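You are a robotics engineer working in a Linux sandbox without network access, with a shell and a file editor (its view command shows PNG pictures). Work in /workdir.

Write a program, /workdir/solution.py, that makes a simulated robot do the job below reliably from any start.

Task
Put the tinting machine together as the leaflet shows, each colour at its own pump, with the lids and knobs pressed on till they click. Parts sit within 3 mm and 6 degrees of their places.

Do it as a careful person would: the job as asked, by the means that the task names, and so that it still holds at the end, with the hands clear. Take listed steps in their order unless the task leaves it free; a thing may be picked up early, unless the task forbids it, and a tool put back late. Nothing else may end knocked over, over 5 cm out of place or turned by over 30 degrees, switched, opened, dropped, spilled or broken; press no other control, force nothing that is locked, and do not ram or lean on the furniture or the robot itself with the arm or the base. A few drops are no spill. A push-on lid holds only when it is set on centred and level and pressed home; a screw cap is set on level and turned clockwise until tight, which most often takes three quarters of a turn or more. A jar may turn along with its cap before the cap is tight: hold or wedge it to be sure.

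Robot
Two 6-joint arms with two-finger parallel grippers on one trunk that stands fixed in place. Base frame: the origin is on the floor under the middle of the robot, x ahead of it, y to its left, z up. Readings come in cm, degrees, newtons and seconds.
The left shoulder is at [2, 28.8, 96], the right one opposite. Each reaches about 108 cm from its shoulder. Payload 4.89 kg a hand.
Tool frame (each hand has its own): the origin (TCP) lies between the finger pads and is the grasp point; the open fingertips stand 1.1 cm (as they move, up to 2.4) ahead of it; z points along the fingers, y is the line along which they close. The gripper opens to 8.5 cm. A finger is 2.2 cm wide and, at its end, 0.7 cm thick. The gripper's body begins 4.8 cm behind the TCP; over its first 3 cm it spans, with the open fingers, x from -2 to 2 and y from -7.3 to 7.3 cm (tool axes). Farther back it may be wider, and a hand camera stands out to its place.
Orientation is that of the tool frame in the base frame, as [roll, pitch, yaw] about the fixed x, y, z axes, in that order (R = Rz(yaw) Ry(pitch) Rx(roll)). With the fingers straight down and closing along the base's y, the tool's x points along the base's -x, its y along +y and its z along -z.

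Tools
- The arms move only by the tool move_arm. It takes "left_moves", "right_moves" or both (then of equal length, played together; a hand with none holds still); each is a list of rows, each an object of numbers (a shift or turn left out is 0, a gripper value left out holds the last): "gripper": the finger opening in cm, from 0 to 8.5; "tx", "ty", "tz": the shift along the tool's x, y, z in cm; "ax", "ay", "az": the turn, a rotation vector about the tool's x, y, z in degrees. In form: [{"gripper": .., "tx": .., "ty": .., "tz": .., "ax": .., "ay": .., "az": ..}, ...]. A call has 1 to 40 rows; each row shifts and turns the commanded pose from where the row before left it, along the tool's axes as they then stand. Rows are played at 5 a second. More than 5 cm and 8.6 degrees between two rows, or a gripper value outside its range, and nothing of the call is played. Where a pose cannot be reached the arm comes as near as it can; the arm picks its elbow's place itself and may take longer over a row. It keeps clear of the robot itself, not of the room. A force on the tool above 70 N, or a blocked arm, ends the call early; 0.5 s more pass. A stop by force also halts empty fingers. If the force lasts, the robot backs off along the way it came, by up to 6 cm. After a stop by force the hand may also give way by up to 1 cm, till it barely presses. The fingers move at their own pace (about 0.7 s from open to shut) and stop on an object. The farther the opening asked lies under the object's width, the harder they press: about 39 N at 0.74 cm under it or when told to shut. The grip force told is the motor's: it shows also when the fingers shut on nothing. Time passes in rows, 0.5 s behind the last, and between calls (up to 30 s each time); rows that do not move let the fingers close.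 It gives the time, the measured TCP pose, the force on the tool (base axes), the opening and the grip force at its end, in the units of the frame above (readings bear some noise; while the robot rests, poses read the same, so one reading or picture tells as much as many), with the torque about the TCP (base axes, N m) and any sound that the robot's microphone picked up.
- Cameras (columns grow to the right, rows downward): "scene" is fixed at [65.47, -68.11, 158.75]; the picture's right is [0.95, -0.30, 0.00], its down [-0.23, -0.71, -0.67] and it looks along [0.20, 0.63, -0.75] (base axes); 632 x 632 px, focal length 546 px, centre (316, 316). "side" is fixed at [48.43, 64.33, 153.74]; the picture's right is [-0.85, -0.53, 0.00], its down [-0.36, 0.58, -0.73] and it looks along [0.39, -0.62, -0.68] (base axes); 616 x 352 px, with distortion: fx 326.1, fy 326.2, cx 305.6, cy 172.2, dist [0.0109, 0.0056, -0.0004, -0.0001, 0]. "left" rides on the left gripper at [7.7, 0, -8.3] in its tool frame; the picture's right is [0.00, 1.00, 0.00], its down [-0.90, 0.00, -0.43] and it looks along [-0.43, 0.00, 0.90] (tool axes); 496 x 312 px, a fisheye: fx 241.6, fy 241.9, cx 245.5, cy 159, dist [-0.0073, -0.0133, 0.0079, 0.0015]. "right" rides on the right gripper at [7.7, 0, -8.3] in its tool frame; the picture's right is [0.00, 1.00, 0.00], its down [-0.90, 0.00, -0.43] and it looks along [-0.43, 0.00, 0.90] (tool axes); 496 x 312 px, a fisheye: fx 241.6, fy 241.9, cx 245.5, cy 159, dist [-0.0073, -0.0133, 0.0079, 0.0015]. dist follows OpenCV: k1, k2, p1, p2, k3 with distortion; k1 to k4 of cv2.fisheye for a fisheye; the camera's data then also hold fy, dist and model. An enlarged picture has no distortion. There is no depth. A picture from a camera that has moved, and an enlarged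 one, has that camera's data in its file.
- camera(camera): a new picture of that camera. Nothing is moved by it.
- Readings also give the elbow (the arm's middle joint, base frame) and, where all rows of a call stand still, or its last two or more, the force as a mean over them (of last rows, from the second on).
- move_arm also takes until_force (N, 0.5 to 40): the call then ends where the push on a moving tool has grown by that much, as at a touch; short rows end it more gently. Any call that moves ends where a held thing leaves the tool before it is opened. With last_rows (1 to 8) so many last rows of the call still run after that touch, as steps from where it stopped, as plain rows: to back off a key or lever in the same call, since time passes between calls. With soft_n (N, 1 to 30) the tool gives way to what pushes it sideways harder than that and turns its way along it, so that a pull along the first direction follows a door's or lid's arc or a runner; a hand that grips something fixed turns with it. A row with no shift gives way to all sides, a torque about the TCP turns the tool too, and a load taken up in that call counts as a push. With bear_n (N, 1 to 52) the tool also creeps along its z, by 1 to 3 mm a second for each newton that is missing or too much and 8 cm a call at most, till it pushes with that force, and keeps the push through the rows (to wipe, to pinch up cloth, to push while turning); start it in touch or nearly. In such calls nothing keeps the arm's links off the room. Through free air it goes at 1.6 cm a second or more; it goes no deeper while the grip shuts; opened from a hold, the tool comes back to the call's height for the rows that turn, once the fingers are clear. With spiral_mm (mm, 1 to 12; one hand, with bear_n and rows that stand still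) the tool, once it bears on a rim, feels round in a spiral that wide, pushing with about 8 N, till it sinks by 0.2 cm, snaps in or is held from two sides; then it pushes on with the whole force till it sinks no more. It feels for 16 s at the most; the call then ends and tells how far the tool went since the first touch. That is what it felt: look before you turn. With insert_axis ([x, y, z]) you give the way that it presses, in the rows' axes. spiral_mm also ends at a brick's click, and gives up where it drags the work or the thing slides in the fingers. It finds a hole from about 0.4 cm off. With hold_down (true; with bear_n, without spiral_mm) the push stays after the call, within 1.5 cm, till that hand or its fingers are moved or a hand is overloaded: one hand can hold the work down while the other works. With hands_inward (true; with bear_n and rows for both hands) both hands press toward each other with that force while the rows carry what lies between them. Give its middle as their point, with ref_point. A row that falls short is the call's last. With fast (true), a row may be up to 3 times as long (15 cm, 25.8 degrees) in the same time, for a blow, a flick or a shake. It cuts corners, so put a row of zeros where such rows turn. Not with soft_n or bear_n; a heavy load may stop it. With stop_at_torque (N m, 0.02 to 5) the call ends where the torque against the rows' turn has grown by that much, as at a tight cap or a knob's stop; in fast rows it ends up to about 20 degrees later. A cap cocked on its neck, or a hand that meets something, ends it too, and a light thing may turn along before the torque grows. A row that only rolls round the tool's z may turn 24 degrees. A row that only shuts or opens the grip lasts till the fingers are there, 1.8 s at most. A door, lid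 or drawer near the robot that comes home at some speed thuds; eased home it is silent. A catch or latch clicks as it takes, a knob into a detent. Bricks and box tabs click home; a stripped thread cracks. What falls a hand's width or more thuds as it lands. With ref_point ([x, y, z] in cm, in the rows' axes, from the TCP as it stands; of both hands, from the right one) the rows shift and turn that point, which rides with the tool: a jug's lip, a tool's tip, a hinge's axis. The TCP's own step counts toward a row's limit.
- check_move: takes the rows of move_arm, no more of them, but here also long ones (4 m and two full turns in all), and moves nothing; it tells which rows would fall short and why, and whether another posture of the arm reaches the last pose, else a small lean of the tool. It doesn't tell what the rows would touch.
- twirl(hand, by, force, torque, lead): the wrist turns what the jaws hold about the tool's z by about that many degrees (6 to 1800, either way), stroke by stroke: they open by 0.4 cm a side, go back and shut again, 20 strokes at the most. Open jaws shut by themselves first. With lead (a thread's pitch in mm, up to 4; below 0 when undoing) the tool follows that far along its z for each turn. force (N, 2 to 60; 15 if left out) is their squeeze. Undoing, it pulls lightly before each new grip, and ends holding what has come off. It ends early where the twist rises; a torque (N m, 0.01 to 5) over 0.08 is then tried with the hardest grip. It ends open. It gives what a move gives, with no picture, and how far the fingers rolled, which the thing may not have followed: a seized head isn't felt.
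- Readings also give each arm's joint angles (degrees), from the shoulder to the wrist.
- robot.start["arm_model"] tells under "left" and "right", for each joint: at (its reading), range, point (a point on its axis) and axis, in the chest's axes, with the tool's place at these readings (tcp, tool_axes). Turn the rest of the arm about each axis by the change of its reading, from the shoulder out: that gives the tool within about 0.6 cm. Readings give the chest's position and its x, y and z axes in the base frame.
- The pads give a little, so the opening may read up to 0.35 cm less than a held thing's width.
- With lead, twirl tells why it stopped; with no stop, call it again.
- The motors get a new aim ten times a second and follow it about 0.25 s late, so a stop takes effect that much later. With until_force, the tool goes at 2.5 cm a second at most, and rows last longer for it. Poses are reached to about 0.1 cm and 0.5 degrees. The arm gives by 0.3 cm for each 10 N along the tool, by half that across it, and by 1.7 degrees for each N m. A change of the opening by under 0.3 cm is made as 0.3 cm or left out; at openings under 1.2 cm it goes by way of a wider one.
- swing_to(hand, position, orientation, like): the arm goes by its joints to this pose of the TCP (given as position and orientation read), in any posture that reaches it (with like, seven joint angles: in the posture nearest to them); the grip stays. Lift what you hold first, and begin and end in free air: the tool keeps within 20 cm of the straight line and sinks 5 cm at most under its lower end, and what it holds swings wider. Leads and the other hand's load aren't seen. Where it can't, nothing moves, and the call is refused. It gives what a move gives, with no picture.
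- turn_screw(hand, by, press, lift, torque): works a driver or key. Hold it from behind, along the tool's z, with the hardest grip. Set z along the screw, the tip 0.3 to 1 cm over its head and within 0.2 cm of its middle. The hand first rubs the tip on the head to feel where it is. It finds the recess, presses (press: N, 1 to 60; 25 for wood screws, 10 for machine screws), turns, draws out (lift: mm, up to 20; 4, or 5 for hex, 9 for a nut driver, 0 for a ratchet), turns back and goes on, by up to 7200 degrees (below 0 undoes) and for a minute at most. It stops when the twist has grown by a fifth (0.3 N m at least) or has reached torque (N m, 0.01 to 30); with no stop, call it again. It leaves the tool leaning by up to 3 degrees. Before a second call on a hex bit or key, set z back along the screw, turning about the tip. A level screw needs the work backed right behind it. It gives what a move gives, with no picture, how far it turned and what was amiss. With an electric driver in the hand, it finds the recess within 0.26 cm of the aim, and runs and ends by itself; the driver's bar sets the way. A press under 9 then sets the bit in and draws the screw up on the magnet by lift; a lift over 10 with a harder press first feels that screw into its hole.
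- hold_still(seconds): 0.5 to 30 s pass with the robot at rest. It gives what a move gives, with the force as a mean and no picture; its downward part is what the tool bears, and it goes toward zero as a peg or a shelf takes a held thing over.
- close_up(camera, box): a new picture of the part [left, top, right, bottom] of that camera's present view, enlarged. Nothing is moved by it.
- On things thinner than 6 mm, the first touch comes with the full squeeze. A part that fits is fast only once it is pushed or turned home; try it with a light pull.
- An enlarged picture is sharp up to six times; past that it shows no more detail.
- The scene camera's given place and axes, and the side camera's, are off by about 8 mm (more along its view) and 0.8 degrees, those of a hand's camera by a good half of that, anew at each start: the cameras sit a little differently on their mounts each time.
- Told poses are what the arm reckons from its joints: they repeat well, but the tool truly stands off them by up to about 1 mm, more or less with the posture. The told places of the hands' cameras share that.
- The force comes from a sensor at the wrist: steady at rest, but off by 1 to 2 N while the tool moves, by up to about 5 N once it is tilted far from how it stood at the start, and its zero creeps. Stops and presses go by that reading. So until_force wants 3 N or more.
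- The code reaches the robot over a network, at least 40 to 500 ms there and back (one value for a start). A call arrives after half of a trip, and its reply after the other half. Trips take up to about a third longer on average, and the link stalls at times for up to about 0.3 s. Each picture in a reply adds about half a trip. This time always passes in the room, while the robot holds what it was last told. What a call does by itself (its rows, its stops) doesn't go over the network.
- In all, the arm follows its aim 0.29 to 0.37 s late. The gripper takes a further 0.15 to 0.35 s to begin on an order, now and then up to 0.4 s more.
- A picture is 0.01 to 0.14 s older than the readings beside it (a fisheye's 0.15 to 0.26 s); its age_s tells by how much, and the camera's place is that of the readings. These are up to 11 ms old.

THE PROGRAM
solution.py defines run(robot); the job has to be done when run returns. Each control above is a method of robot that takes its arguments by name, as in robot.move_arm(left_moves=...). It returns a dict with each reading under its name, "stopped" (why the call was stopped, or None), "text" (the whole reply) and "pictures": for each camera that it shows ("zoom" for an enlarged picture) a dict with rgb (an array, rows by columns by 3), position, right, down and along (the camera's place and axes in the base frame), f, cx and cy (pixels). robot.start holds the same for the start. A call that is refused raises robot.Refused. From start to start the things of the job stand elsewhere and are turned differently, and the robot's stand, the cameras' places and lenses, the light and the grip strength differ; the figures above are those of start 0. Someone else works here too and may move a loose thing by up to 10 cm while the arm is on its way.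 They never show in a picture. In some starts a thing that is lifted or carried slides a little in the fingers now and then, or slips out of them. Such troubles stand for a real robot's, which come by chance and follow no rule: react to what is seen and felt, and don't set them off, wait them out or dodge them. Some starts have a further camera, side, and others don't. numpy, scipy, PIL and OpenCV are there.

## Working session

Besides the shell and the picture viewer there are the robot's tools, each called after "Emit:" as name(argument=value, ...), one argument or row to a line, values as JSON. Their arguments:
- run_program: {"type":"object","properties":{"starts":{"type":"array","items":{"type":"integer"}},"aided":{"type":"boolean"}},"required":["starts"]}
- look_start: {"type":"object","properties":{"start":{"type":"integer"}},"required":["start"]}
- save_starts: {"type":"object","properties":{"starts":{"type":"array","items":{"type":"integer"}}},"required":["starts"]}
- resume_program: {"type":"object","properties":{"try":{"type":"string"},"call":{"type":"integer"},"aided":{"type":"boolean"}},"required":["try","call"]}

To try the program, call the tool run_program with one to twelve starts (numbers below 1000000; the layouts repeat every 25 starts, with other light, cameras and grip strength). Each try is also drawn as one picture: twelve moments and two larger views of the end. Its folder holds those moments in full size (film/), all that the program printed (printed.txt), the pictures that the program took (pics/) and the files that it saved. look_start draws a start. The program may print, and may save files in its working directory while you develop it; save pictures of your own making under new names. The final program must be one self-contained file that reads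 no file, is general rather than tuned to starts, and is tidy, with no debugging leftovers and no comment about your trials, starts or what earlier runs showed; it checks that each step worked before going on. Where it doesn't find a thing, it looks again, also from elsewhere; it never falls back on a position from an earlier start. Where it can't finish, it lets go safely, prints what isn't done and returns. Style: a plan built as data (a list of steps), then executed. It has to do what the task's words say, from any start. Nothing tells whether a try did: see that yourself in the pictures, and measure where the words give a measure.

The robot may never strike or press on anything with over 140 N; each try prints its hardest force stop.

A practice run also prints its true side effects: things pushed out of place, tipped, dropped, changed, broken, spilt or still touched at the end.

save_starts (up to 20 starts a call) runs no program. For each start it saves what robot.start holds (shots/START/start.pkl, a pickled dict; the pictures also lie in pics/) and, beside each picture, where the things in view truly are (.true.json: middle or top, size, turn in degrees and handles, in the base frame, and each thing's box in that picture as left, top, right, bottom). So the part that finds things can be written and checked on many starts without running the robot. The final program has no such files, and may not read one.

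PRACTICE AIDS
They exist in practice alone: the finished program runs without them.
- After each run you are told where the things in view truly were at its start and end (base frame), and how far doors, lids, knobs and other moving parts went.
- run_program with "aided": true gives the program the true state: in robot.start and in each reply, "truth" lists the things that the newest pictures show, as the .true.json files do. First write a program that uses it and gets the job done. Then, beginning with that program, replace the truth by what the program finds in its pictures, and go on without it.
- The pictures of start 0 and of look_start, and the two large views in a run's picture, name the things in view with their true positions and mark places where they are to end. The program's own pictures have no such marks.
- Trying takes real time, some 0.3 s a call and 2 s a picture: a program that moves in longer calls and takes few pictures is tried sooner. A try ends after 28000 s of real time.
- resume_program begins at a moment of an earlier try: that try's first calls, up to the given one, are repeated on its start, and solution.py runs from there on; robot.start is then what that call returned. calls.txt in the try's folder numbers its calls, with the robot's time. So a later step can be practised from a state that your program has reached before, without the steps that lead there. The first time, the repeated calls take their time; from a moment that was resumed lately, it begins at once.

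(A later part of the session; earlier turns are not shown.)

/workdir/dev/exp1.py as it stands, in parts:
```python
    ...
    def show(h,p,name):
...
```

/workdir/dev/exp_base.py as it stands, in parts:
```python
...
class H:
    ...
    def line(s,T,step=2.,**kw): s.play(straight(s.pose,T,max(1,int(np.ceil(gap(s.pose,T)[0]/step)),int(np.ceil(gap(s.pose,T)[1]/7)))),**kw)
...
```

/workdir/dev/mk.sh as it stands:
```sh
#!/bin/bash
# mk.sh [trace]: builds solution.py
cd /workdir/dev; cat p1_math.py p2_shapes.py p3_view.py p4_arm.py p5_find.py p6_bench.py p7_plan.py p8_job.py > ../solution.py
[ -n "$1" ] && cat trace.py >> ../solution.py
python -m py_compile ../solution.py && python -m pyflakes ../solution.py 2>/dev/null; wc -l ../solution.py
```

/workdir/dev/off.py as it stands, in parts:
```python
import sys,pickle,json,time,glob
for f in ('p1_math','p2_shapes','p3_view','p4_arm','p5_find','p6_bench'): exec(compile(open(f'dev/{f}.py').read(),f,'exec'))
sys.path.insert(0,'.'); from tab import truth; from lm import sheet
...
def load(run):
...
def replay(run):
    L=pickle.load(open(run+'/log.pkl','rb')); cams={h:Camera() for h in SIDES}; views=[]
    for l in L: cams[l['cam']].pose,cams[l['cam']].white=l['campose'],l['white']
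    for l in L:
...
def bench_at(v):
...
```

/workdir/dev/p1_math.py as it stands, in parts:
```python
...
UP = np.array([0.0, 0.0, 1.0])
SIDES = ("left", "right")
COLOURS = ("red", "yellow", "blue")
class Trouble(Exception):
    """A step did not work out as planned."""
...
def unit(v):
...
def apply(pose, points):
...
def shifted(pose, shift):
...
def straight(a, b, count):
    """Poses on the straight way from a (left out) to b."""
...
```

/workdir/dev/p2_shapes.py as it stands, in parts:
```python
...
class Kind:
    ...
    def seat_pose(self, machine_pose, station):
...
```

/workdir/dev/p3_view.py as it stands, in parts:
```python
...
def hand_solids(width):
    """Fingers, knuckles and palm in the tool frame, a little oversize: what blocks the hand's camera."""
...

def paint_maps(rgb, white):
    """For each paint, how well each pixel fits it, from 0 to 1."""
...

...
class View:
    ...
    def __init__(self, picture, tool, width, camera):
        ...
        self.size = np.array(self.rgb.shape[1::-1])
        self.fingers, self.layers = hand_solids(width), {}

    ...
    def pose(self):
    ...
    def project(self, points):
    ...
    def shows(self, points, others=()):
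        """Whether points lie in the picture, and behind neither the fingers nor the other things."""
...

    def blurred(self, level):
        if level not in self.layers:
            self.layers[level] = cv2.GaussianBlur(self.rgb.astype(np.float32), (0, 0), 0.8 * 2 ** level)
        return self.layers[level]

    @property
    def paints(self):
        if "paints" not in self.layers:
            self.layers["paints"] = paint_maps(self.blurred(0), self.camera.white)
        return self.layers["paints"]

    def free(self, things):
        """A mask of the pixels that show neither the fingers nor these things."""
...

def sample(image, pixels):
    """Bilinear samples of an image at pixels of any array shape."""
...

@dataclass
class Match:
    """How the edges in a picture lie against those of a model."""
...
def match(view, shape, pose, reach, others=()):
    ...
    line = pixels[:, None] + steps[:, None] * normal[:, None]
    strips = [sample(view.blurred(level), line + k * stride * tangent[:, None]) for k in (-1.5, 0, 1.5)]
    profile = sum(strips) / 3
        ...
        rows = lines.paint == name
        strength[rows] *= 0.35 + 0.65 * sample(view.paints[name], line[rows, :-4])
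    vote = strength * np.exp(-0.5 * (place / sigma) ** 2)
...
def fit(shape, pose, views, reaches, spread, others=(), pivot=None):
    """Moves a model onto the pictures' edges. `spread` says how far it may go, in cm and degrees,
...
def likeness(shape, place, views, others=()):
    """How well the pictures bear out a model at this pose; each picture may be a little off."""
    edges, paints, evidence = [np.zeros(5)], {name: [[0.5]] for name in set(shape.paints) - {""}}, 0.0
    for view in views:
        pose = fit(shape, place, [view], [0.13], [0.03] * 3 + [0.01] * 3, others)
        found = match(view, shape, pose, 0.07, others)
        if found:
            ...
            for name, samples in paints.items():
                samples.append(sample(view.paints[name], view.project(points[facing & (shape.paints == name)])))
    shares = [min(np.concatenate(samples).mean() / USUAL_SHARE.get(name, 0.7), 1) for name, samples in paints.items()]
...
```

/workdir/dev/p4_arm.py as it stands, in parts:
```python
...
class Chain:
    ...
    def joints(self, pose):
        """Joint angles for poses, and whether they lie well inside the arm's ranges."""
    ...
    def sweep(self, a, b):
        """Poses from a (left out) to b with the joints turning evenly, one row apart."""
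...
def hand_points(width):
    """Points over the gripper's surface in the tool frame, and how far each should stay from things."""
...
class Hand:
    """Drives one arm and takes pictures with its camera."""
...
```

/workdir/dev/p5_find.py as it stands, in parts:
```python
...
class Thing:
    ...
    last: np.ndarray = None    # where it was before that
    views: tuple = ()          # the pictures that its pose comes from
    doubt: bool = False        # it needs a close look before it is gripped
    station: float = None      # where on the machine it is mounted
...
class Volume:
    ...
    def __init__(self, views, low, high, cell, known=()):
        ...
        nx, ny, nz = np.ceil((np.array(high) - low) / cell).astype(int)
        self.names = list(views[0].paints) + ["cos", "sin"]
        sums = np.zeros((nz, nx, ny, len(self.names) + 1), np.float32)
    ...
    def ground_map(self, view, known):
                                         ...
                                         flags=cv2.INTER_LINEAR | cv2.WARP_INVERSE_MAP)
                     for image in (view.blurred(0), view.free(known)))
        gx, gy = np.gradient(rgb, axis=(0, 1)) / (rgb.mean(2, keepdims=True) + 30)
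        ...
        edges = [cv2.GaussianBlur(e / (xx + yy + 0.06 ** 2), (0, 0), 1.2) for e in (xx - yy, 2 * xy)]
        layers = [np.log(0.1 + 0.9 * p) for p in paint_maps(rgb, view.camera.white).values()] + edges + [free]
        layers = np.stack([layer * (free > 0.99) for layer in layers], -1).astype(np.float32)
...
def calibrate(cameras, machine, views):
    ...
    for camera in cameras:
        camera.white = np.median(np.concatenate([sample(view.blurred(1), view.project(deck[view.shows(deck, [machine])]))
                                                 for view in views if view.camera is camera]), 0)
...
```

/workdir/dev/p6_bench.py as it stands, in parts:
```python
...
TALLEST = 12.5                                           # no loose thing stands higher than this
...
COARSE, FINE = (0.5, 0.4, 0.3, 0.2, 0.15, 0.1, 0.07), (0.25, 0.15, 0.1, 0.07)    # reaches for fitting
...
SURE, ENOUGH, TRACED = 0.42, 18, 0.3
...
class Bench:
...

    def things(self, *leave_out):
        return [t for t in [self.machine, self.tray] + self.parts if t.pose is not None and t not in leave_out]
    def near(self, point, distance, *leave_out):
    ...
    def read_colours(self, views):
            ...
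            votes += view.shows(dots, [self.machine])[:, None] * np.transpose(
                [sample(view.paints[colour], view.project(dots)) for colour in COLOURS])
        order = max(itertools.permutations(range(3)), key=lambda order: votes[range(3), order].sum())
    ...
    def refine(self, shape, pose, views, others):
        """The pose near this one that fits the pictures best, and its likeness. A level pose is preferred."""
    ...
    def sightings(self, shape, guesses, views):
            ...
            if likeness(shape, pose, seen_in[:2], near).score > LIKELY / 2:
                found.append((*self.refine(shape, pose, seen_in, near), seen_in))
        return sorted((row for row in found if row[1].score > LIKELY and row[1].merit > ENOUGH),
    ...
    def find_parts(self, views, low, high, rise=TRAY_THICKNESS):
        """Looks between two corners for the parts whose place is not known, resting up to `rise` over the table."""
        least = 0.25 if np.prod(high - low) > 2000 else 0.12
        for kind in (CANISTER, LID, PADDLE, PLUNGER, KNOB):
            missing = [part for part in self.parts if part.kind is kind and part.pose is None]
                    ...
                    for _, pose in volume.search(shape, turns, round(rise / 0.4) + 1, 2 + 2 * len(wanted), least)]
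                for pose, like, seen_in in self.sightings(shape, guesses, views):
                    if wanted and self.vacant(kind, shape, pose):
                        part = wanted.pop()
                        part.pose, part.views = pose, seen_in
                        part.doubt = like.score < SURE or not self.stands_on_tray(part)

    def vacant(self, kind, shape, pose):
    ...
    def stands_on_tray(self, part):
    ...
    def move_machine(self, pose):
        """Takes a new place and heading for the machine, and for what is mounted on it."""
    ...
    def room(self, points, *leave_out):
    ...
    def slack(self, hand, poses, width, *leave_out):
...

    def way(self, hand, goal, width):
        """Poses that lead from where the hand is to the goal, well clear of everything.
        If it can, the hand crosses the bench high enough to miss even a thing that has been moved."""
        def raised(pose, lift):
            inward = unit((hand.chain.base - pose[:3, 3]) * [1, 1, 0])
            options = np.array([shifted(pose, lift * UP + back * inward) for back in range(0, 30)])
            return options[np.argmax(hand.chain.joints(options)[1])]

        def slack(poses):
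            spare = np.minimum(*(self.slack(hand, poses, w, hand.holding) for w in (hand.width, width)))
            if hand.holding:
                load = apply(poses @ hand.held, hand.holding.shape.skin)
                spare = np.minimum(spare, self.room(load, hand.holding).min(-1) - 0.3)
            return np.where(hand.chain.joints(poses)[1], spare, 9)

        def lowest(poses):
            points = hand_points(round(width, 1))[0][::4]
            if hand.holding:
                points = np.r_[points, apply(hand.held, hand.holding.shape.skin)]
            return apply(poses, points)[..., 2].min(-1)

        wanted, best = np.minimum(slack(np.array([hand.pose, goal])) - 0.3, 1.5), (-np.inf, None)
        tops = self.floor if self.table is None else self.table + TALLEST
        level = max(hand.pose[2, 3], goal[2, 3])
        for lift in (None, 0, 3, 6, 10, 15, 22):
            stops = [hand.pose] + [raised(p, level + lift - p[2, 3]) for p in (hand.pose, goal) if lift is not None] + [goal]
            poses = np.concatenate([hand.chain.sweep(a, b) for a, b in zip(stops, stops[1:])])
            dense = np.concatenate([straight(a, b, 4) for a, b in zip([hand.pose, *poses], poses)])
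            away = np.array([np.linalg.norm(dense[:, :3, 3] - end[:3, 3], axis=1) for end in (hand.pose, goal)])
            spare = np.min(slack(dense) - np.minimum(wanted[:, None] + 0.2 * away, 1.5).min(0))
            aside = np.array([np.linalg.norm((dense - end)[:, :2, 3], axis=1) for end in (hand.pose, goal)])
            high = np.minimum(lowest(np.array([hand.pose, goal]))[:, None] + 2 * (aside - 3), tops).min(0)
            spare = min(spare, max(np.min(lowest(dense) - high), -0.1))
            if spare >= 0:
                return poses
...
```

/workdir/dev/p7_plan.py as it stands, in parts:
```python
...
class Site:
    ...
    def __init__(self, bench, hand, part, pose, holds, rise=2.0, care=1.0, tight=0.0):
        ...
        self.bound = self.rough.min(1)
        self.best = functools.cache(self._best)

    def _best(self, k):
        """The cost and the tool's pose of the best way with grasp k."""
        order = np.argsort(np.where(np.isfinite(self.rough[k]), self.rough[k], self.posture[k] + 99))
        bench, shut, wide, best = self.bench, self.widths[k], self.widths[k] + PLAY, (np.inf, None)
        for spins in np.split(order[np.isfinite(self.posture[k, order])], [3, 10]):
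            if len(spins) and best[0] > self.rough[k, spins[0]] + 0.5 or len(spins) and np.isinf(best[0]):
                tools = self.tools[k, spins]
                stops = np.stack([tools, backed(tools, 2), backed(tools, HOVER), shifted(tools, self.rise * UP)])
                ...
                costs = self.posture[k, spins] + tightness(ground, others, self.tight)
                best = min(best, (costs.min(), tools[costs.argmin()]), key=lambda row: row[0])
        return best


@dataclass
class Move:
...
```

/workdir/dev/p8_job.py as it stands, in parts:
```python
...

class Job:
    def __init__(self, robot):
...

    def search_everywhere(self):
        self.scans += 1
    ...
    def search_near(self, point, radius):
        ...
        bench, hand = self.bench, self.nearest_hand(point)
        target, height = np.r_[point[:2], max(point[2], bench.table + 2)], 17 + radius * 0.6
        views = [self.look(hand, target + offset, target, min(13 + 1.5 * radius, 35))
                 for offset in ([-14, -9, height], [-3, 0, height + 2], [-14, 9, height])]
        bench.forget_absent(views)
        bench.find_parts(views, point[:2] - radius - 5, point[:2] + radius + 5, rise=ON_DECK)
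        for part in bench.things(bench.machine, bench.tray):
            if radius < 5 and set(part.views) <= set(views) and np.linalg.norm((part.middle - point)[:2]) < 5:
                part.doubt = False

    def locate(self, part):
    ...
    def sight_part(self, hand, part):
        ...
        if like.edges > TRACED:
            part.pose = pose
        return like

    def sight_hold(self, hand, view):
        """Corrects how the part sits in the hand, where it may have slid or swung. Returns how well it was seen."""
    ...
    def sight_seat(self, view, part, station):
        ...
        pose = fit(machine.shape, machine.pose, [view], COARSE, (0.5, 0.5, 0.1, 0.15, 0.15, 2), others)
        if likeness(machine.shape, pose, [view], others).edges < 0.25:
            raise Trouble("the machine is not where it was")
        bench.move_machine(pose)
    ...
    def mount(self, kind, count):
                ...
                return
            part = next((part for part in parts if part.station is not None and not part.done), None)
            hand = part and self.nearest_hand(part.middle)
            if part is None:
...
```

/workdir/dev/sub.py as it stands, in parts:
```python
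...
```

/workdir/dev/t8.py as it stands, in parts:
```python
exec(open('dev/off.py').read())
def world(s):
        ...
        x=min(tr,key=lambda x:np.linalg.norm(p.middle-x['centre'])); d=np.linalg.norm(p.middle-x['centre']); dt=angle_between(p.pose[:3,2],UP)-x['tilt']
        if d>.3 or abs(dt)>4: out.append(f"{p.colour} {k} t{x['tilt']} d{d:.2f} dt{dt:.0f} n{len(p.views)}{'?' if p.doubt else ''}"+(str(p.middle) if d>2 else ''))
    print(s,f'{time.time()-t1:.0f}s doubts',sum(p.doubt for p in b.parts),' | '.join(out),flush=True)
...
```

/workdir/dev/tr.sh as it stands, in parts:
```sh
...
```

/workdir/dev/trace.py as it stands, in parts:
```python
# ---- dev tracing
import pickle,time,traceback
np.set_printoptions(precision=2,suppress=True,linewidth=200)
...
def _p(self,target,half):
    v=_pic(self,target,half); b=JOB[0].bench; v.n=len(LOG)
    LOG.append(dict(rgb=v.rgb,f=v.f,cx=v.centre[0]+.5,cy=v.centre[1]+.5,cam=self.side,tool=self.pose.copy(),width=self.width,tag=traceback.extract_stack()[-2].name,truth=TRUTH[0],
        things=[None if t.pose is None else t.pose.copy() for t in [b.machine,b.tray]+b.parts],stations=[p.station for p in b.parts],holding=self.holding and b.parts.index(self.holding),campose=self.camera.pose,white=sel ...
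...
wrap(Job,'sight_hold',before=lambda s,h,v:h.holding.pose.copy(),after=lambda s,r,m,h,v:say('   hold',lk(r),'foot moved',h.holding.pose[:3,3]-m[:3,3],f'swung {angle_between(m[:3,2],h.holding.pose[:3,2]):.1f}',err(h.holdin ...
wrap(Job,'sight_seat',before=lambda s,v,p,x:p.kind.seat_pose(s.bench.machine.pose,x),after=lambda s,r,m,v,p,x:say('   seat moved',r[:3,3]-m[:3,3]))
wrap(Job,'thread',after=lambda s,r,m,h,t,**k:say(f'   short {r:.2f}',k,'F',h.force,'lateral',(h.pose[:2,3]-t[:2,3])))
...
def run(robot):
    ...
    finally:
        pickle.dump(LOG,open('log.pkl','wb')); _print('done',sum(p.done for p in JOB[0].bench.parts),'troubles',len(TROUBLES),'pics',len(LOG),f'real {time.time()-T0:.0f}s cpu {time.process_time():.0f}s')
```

```bash
cd /workdir; python3 - <<'EOF'
exec(open('dev/sub.py').read())
sub('p3_view','''    def blurred(self, level):
        if level not in self.layers:
            self.layers[level] = cv2.GaussianBlur(self.rgb.astype(np.float32), (0, 0), 0.8 * 2 ** level)
        return self.layers[level]

    @property
    def paints(self):
        if "paints" not in self.layers:
            self.layers["paints"] = paint_maps(self.blurred(0), self.camera.white)
        return self.layers["paints"]
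''','''    def colours(self, pixels, level=0):
        """The picture's colours at pixels of any array shape; each level doubles the blur."""
        if level not in self.blurred:
            self.blurred[level] = cv2.GaussianBlur(self.rgb * np.uint16(256), (0, 0), 0.8 * 2 ** level)
        flat = pixels.reshape(-1, 2).astype(np.float32)
        padded = np.resize(flat, (len(flat) // 1024 + 1, 1024, 2))
        values = cv2.remap(self.blurred[level], padded, None, cv2.INTER_LINEAR, borderMode=cv2.BORDER_REPLICATE)
        return values.reshape(-1, 3)[:len(flat)].reshape(pixels.shape[:-1] + (3,)) / np.float32(256)

    def paints(self, pixels):
        return paint_maps(self.colours(pixels), self.camera.white)
''')
sub('p3_view',"self.fingers, self.layers = hand_solids(width), {}","self.fingers, self.blurred = hand_solids(width), {}")
s=open('dev/p3_view.py').read(); a=s.index('def sample(image'); b=s.index('@dataclass\nclass Match'); open('dev/p3_view.py','w').write(s[:a]+s[b:])
sub('p3_view',"sample(view.blurred(level), line + k * stride * tangent[:, None])","view.colours(line + k * stride * tangent[:, None], level)")
sub('p3_view',"sample(view.paints[name], line[rows, :-4])","view.paints(line[rows, :-4])[name]")
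sub('p3_view',"sample(view.paints[name], view.project(points[facing & (shape.paints == name)]))","view.paints(view.project(points[facing & (shape.paints == name)]))[name]")
sub('p5_find','list(views[0].paints) + ["cos", "sin"]','[*PAINTS, "cos", "sin"]')
sub('p5_find',"for image in (view.blurred(0), view.free(known)))","for image in (cv2.GaussianBlur(np.float32(view.rgb), (0, 0), 0.8), view.free(known)))")
sub('p5_find',"[np.log(0.1 + 0.9 * p) for p in paint_maps(rgb, view.camera.white).values()] + edges + [free]","[np.log(0.1 + 0.9 * paints[name]) for name in PAINTS] + edges + [free]")
sub('p5_find',"        layers = [np.log(0.1","        paints = paint_maps(rgb, view.camera.white)\n        layers = [np.log(0.1")
sub('p5_find',"sample(view.blurred(1), view.project(deck[view.shows(deck, [machine])]))","view.colours(view.project(deck[view.shows(deck, [machine])]), 1)")
sub('p5_find','''    for view in views:
        view.layers.clear()
''','')
sub('p3_view','''def paint_maps(''','''PAINTS = COLOURS + ("white", "grey", "black", "steel", "wood")


def paint_maps(''')
sub('p6_bench',"[sample(view.paints[colour], view.project(dots)) for colour in COLOURS]","[view.paints(view.project(dots))[colour] for colour in COLOURS]")
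# no views kept on things
sub('p5_find','''    views: tuple = ()          # the pictures that its pose comes from
''','')
sub('p6_bench','''                        part.pose, part.views = pose, seen_in
                        part.doubt = like.score < SURE or not self.stands_on_tray(part)
''','''                        part.pose = pose
                        middle = np.linalg.norm(part.middle[:2] - (low + high) / 2) < 5
                        part.doubt = not (close and middle or like.score > SURE and self.stands_on_tray(part))
''')
sub('p6_bench',"for pose, like, seen_in in self.sightings","for pose, like in self.sightings")
sub('p6_bench',"found.append((*self.refine(shape, pose, seen_in, near), seen_in))","found.append(self.refine(shape, pose, seen_in, near))")
sub('p6_bench',"        least = 0.25 if np.prod(high - low) > 2000 else 0.12\n","        close = max(high - low) < 20\n        least = 0.12 if close else 0.22\n")
sub('p8_job','''        for part in bench.things(bench.machine, bench.tray):
            if radius < 5 and set(part.views) <= set(views) and np.linalg.norm((part.middle - point)[:2]) < 5:
                part.doubt = False
''','')
sub('p7_plan','''        self.best = functools.cache(self._best)

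    def _best(self, k):
        """The cost and the tool's pose of the best way with grasp k."""
''','''        self.known = {}

    def best(self, k):
        """The cost and the tool's pose of the best way with grasp k."""
        if k in self.known:
            return self.known[k]
''')
sub('p7_plan','''            if len(spins) and best[0] > self.rough[k, spins[0]] + 0.5 or len(spins) and np.isinf(best[0]):
''','''            if len(spins) and best[0] >= self.rough[k, spins[0]] + 0.5:
''')
sub('p7_plan','''key=lambda row: row[0])
        return best

''','''key=lambda row: row[0])
        self.known[k] = best
        return best

''')
sub('trace',"cpu {time.process_time():.0f}s'","cpu {time.process_time():.0f}s mem {resource.getrusage(0).ru_maxrss//1024}'")
sub('trace',"import pickle,time,traceback","import pickle,time,traceback,resource")
sub('trace',"LOG.append(dict(rgb=v.rgb,","LOG.append(dict(rgb=cv2.imencode('.png',v.rgb)[1],")
sub('off',"    for l in L: cams[l['cam']].pose","    for l in L: l['rgb']=l['rgb'] if l['rgb'].ndim==3 else cv2.imdecode(l['rgb'],1)\n    for l in L: cams[l['cam']].pose")
sub('t8'," n{len(p.views)}"," ")
EOF
cat >> dev/off.py <<'EOF'
exec(compile(open('dev/p7_plan.py').read(),'p7_plan','exec'))
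class FakeRobot:
    def __init__(s,n): s.start=pickle.load(open(f'shots/{n%25}/start.pkl','rb'))
def hands_of(n): r=FakeRobot(n); return [Hand(r,h) for h in SIDES]
EOF
cat > dev/t27.py <<'EOF'
exec(open('dev/off.py').read())
V=replay('runs/015_start101'); v=V[-1]; b=bench_at(v); H=hands_of(101); h=H[SIDES.index(v.side)]; h.pose=v.tool; h.width=v.l['width']; print(v.side,v.tag,h.pose[:3,3])
m=Planner(b,H).next_move([(b.parts[13],0.)]); g=backed(m.pick,HOVER); print(m.hand.side,g,m.hand.chain.joints(g),m.hand.chain.joints(m.hand.pose))
h=m.hand
for lift in (0,3,6,10,15,22): print(lift,h.chain.joints(shifted(g,lift*UP)),b.slack(h,shifted(g,lift*UP)[None],4))
P=h.chain.sweep(shifted(h.pose,10*UP),shifted(g,20*UP)); print(P[:,:3,3],b.slack(h,P,4))
EOF
python3 dev/t27.py
```

```text
right check [63.53 10.99 97.58]
right [[  0.04   1.     0.03  56.53]
 [  0.72  -0.05   0.7  -48.8 ]
 [  0.7   -0.01  -0.72  87.28]
 [  0.     0.     0.     1.  ]] (array([-39.43,  21.28, 110.04, 101.05,  56.28,  44.38]), np.True_) (array([32.57, 42.15, 56.05, 97.45, 89.35, -3.93]), np.True_)
0 (array([-39.43,  21.28, 110.04, 101.05,  56.28,  44.38]), np.True_) [0.03]
3 (array([-39.43,  18.57, 108.38,  96.68,  56.28,  44.38]), np.True_) [0.03]
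6 (array([-39.43,  16.16, 106.41,  92.29,  56.28,  44.38]), np.True_) [0.03]
10 (array([-39.43,  13.4 , 103.31,  86.44,  56.28,  44.38]), np.True_) [0.03]
15 (array([-39.43,  10.71,  98.72,  79.15,  56.28,  44.38]), np.True_) [0.03]
22 (array([-39.43,   8.36,  90.93,  69.01,  56.28,  44.38]), np.True_) [0.03]
[[ 65.18   6.96 107.53]
 [ 66.52   2.93 107.49]
 [ 67.55  -1.08 107.46]
 [ 68.3   -5.05 107.43]
 [ 68.77  -8.94 107.42]
 [ 68.98 -12.75 107.41]
 [ 68.95 -16.44 107.4 ]
 [ 68.69 -20.02 107.4 ]
 [ 68.22 -23.45 107.41]
 [ 67.57 -26.74 107.41]
 [ 66.75 -29.86 107.42]
 [ 65.78 -32.82 107.42]
 [ 64.68 -35.61 107.42]
 [ 63.48 -38.23 107.42]
 [ 62.19 -40.68 107.41]
 [ 60.84 -42.95 107.39]
 [ 59.43 -45.06 107.37]
 [ 57.99 -47.   107.33]
 [ 56.53 -48.8  107.28]] [2.   2.   2.   2.   2.   2.   2.   2.   2.   2.   2.   2.   2.   2.   2.   2.   2.   1.48 0.03]
```

```bash
cd /workdir; python3 - <<'EOF'
exec(open('dev/sub.py').read())
s=open('dev/p6_bench.py').read(); a=s.index('    def way(self'); 
s=s[:a]+'''    def way(self, hand, goal, width):
        """Poses that lead from where the hand is to the goal, well clear of everything.
        If it can, the hand crosses the bench high enough to miss even a thing that has been moved."""
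        load = apply(hand.held, hand.holding.shape.skin) if hand.holding else np.zeros((1, 3))
        hull = np.r_[hand_points(round(width, 1))[0][::4], load]

        def raised(pose, height):
            inward = unit((hand.chain.base - pose[:3, 3]) * [1, 1, 0])
            options = np.array([shifted(pose, (height - pose[2, 3]) * UP + back * inward) for back in range(30)])
            return options[np.argmax(hand.chain.joints(options)[1])]

        def clearances(poses):
            spare = np.minimum(*(self.slack(hand, poses, w, hand.holding) for w in (hand.width, width)))
            spare = np.minimum(spare, self.room(apply(poses, load), hand.holding).min(-1) - 0.3)
            return np.where(hand.chain.joints(poses)[1], spare, 9), apply(poses, hull)[..., 2].min(-1)

        ends, options = np.array([hand.pose, goal]), []
        end_slack, end_height = clearances(ends)
        for lift in (None, 0, 3, 6, 10, 15, 22):
            tops = [] if lift is None else [raised(end, ends[:, 2, 3].max() + lift) for end in ends]
            poses = np.concatenate([hand.chain.sweep(a, b) for a, b in itertools.pairwise([hand.pose, *tops, goal])])
            dense = np.concatenate([straight(a, b, 4) for a, b in itertools.pairwise([hand.pose, *poses])])
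            (slack, height), away = clearances(dense), dense[:, :3, 3] - ends[:, None, :3, 3]
            ample = np.minimum((end_slack[:, None] - 0.3 + 0.2 * np.linalg.norm(away, axis=2)).min(0), 1.5)
            high = np.minimum((end_height[:, None] + 2 * np.linalg.norm(away[..., :2], axis=2) - 6).min(0), self.tops)
            spare = min(np.min(slack - ample), max(np.min(height - high), -0.1))
            if spare >= 0:
                return poses
            if np.all(slack > np.minimum(ample, 0) - 0.2):
                options.append((spare, poses))
        if not options:
            raise Trouble("no clear way for the hand")
        return max(options, key=lambda row: row[0])[1]
'''
open('dev/p6_bench.py','w').write(s)
sub('p6_bench','''    def things(self, *leave_out):''','''    @property
    def tops(self):
        """No loose thing reaches above this height."""
        return self.floor if self.table is None else self.table + TALLEST

    def things(self, *leave_out):''')
sub('p8_job','''        if likeness(machine.shape, pose, [view], others).edges < 0.25:
            raise''','''        if likeness(machine.shape, pose, [view], others).edges < TRACED:
            machine.doubt = True
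            raise''')
sub('p8_job','''    def search_everywhere(self):''','''    def locate_machine(self):
        bench, machine = self.bench, self.bench.machine
        pose = self.find_machine()
        centre = apply(pose, UP)
        views = [self.look(self.nearest_hand(centre), centre + offset, centre, 34) for offset in AROUND * [1, 1, 1.5]]
        bench.move_machine(fit(machine.shape, pose, views, (0.8, 0.6) + COARSE, (2, 2, 1, 1, 1, 8)))
        machine.doubt = False

    def search_everywhere(self):''')
sub('p8_job','''        target, height = np.r_[point[:2], max(point[2], bench.table + 2)], 17 + radius * 0.6
        views = [self.look(hand, target + offset, target, min(13 + 1.5 * radius, 35))
                 for offset in ([-14, -9, height], [-3, 0, height + 2], [-14, 9, height])]
''','''        target = np.r_[point[:2], max(point[2], bench.table + 2)]
        views = [self.look(hand, target + offset + 0.6 * radius * UP, target, min(13 + 1.5 * radius, 35))
                 for offset in AROUND]
''')
sub('p8_job','''class Job:''','''AROUND = np.array([[-14, -9, 17], [-3, 0, 19], [-14, 9, 17]])    # places to look at a thing from


class Job:''')
sub('p8_job','''            part = next((part for part in parts if part.station is not None and not part.done), None)
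''','''            if self.bench.machine.doubt:
                self.locate_machine()
            part = next((part for part in parts if part.station is not None and not part.done), None)
''')
sub('trace',"wrap(Job,'sight_seat',before=lambda s,v,p,x:p.kind.seat_pose(s.bench.machine.pose,x),after=lambda s,r,m,v,p,x:say('   seat moved',r[:3,3]-m[:3,3]))",
"wrap(Job,'sight_seat',before=lambda s,v,p,x:p.kind.seat_pose(s.bench.machine.pose,x),after=lambda s,r,m,v,p,x:say('   seat moved',r[:3,3]-m[:3,3],'Me %.2f'%likeness(s.bench.machine.shape,s.bench.machine.pose,[v],s.bench.near(s.bench.machine.middle,15,s.bench.machine,s.bench.tray)).edges))")
EOF
cat > dev/t28.py <<'EOF'
exec(open('dev/off.py').read())
import resource
V=replay('runs/015_start101'); v=V[-1]; b=bench_at(v); H=hands_of(101); h=H[SIDES.index(v.side)]; h.pose=v.tool; h.width=v.l['width']
m=Planner(b,H).next_move([(b.parts[13],0.)]); g=backed(m.pick,HOVER); print(len(b.way(h,g,4)))
for run in ('015_start101','015_start110','015_start119','015_start106'):
    V=replay('runs/'+run); out=[]
    for v in V:
        if v.tag=='line_up':
            b=bench_at(v); M=b.machine; o=b.near(M.middle,15,M,b.tray); p=fit(M.shape,M.pose,[v],COARSE,(0.5, 0.5, 0.1, 0.15, 0.15, 2),o); out.append(likeness(M.shape,p,[v],o).edges)
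    print(np.array(out))
EOF
python3 dev/t28.py; /usr/bin/time -v python3 dev/t8.py 015_start100 2>&1 | grep -i "doubts\|Maximum res"; cat dev/t15.py
```

```text
23
[0.59 0.51 0.53 0.61 0.62 0.58 0.48 0.5  0.49 0.58 0.59 0.59 0.6  0.56]
[0.7  0.65 0.64 0.59 0.58 0.57 0.53 0.51 0.58 0.63 0.56 0.54 0.57 0.56 0.56]
[0.68 0.68 0.64 0.55 0.54 0.61 0.54 0.55 0.6  0.51 0.55 0.7  0.35 0.57 0.56 0.5  0.51]
[0.61 0.59 0.61 0.52 0.55 0.52 0.55 0.5  0.55 0.55 0.52 0.52 0.54 0.5  0.52]
exec(open('dev/off.py').read()); exec(compile(open('dev/p7_plan.py').read(),'p7','exec'))
class R: pass
def setup(s):
    r=R(); r.start=pickle.load(open(f'shots/{s}/start.pkl','rb')); hands=[Hand(r,h) for h in SIDES]; b=Bench(); W=pickle.load(open(f'dev/worlds/{s}.pkl','rb'))
    b.machine.pose=W['machine']; b.tray.pose=W['tray']; b.table=b.floor=W['machine'][2,3]-.9; b.colours=list(COLOURS)
    for p,q in zip(b.parts,W['parts']): p.pose=q
    return b,hands
def go(s):
    b,hands=setup(s); P=Planner(b,hands); out=[]; t0=time.time()
    for kind in KINDS:
        for n in range(8):
            free=[x for x in STATIONS if not any(p.kind is kind and p.station==x for p in b.parts)]
            wanted=[(p,x) for p in b.parts if p.kind is kind and p.station is None for x in free if p.colour in ('',b.colours[STATIONS.index(x)])]
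            if not wanted: break
            t=time.time()
            try: m=P.next_move(wanted)
            except Trouble as e: out.append(f'FAIL {kind.name} {[p.middle.round() for p,_ in wanted]}'); break
            p=m.part; held=inverse(m.pick)@p.pose; th=angle_between(held[:3,2],-UP)*np.sign(held[0,2]+1e-6)*-1
            if m.cost>float(os.environ.get('C',7)) or m.station is None: out.append(f"{p.kind.name[:4]}({p.middle[0]:.0f},{p.middle[1]:.0f})t{angle_between(p.pose[:3,2],UP):.0f} {m.hand.side[0]} c{m.cost:.1f} th{th:.0f} lean{angle_between(m.pick[:3,2],-UP):.0f}"+(f' REST t{angle_between(m.goal[:3,2],UP):.0f}' if m.station is None else '')+f' {time.time()-t:.0f}s')
            p.pose=m.goal.copy(); p.station=m.station
    print(s,f'{time.time()-t0:.0f}s',' | '.join(out),flush=True)
if __name__=='__main__':
    for s in sys.argv[1:]: go(int(s))
```

```bash
cd /workdir; echo "import resource; print('mem',resource.getrusage(0).ru_maxrss//1024)" > /tmp/mem.py; cat dev/t8.py /tmp/mem.py > /tmp/t8m.py; python3 /tmp/t8m.py 015_start100 2>&1 | tail -5; cat dev/t15.py /tmp/mem.py > /tmp/t15m.py; C=6 python3 /tmp/t15m.py 0
```

```text
    b,views,s=world_of(s); M=b.machine; t1=time.time(); m=b.tray.pose[:3,3]
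              ~~~~~~~~^^^
  File "<string>", line 50, in world_of
  File "<string>", line 35, in replay
FileNotFoundError: [Errno 2] No such file or directory: 'runs/015_start100/log.pkl'
0 30s padd(98,-34)t89 r c15.3 th90 lean1 REST t90 15s | padd(88,-34)t90 r c7.5 th60 lean30 1s | padd(98,-18)t90 r c15.6 th110 lean20 REST t90 10s | padd(88,-34)t90 r c7.5 th60 lean30 0s | padd(95,-12)t91 r c9.3 th40 lean51 0s
mem 254
```

```bash
cd /workdir; python3 /tmp/t8m.py 015_start119 2>&1 | tail -5; dev/mk.sh t
```

```text
119 32s doubts 6 
mem 318
1788 ../solution.py
```

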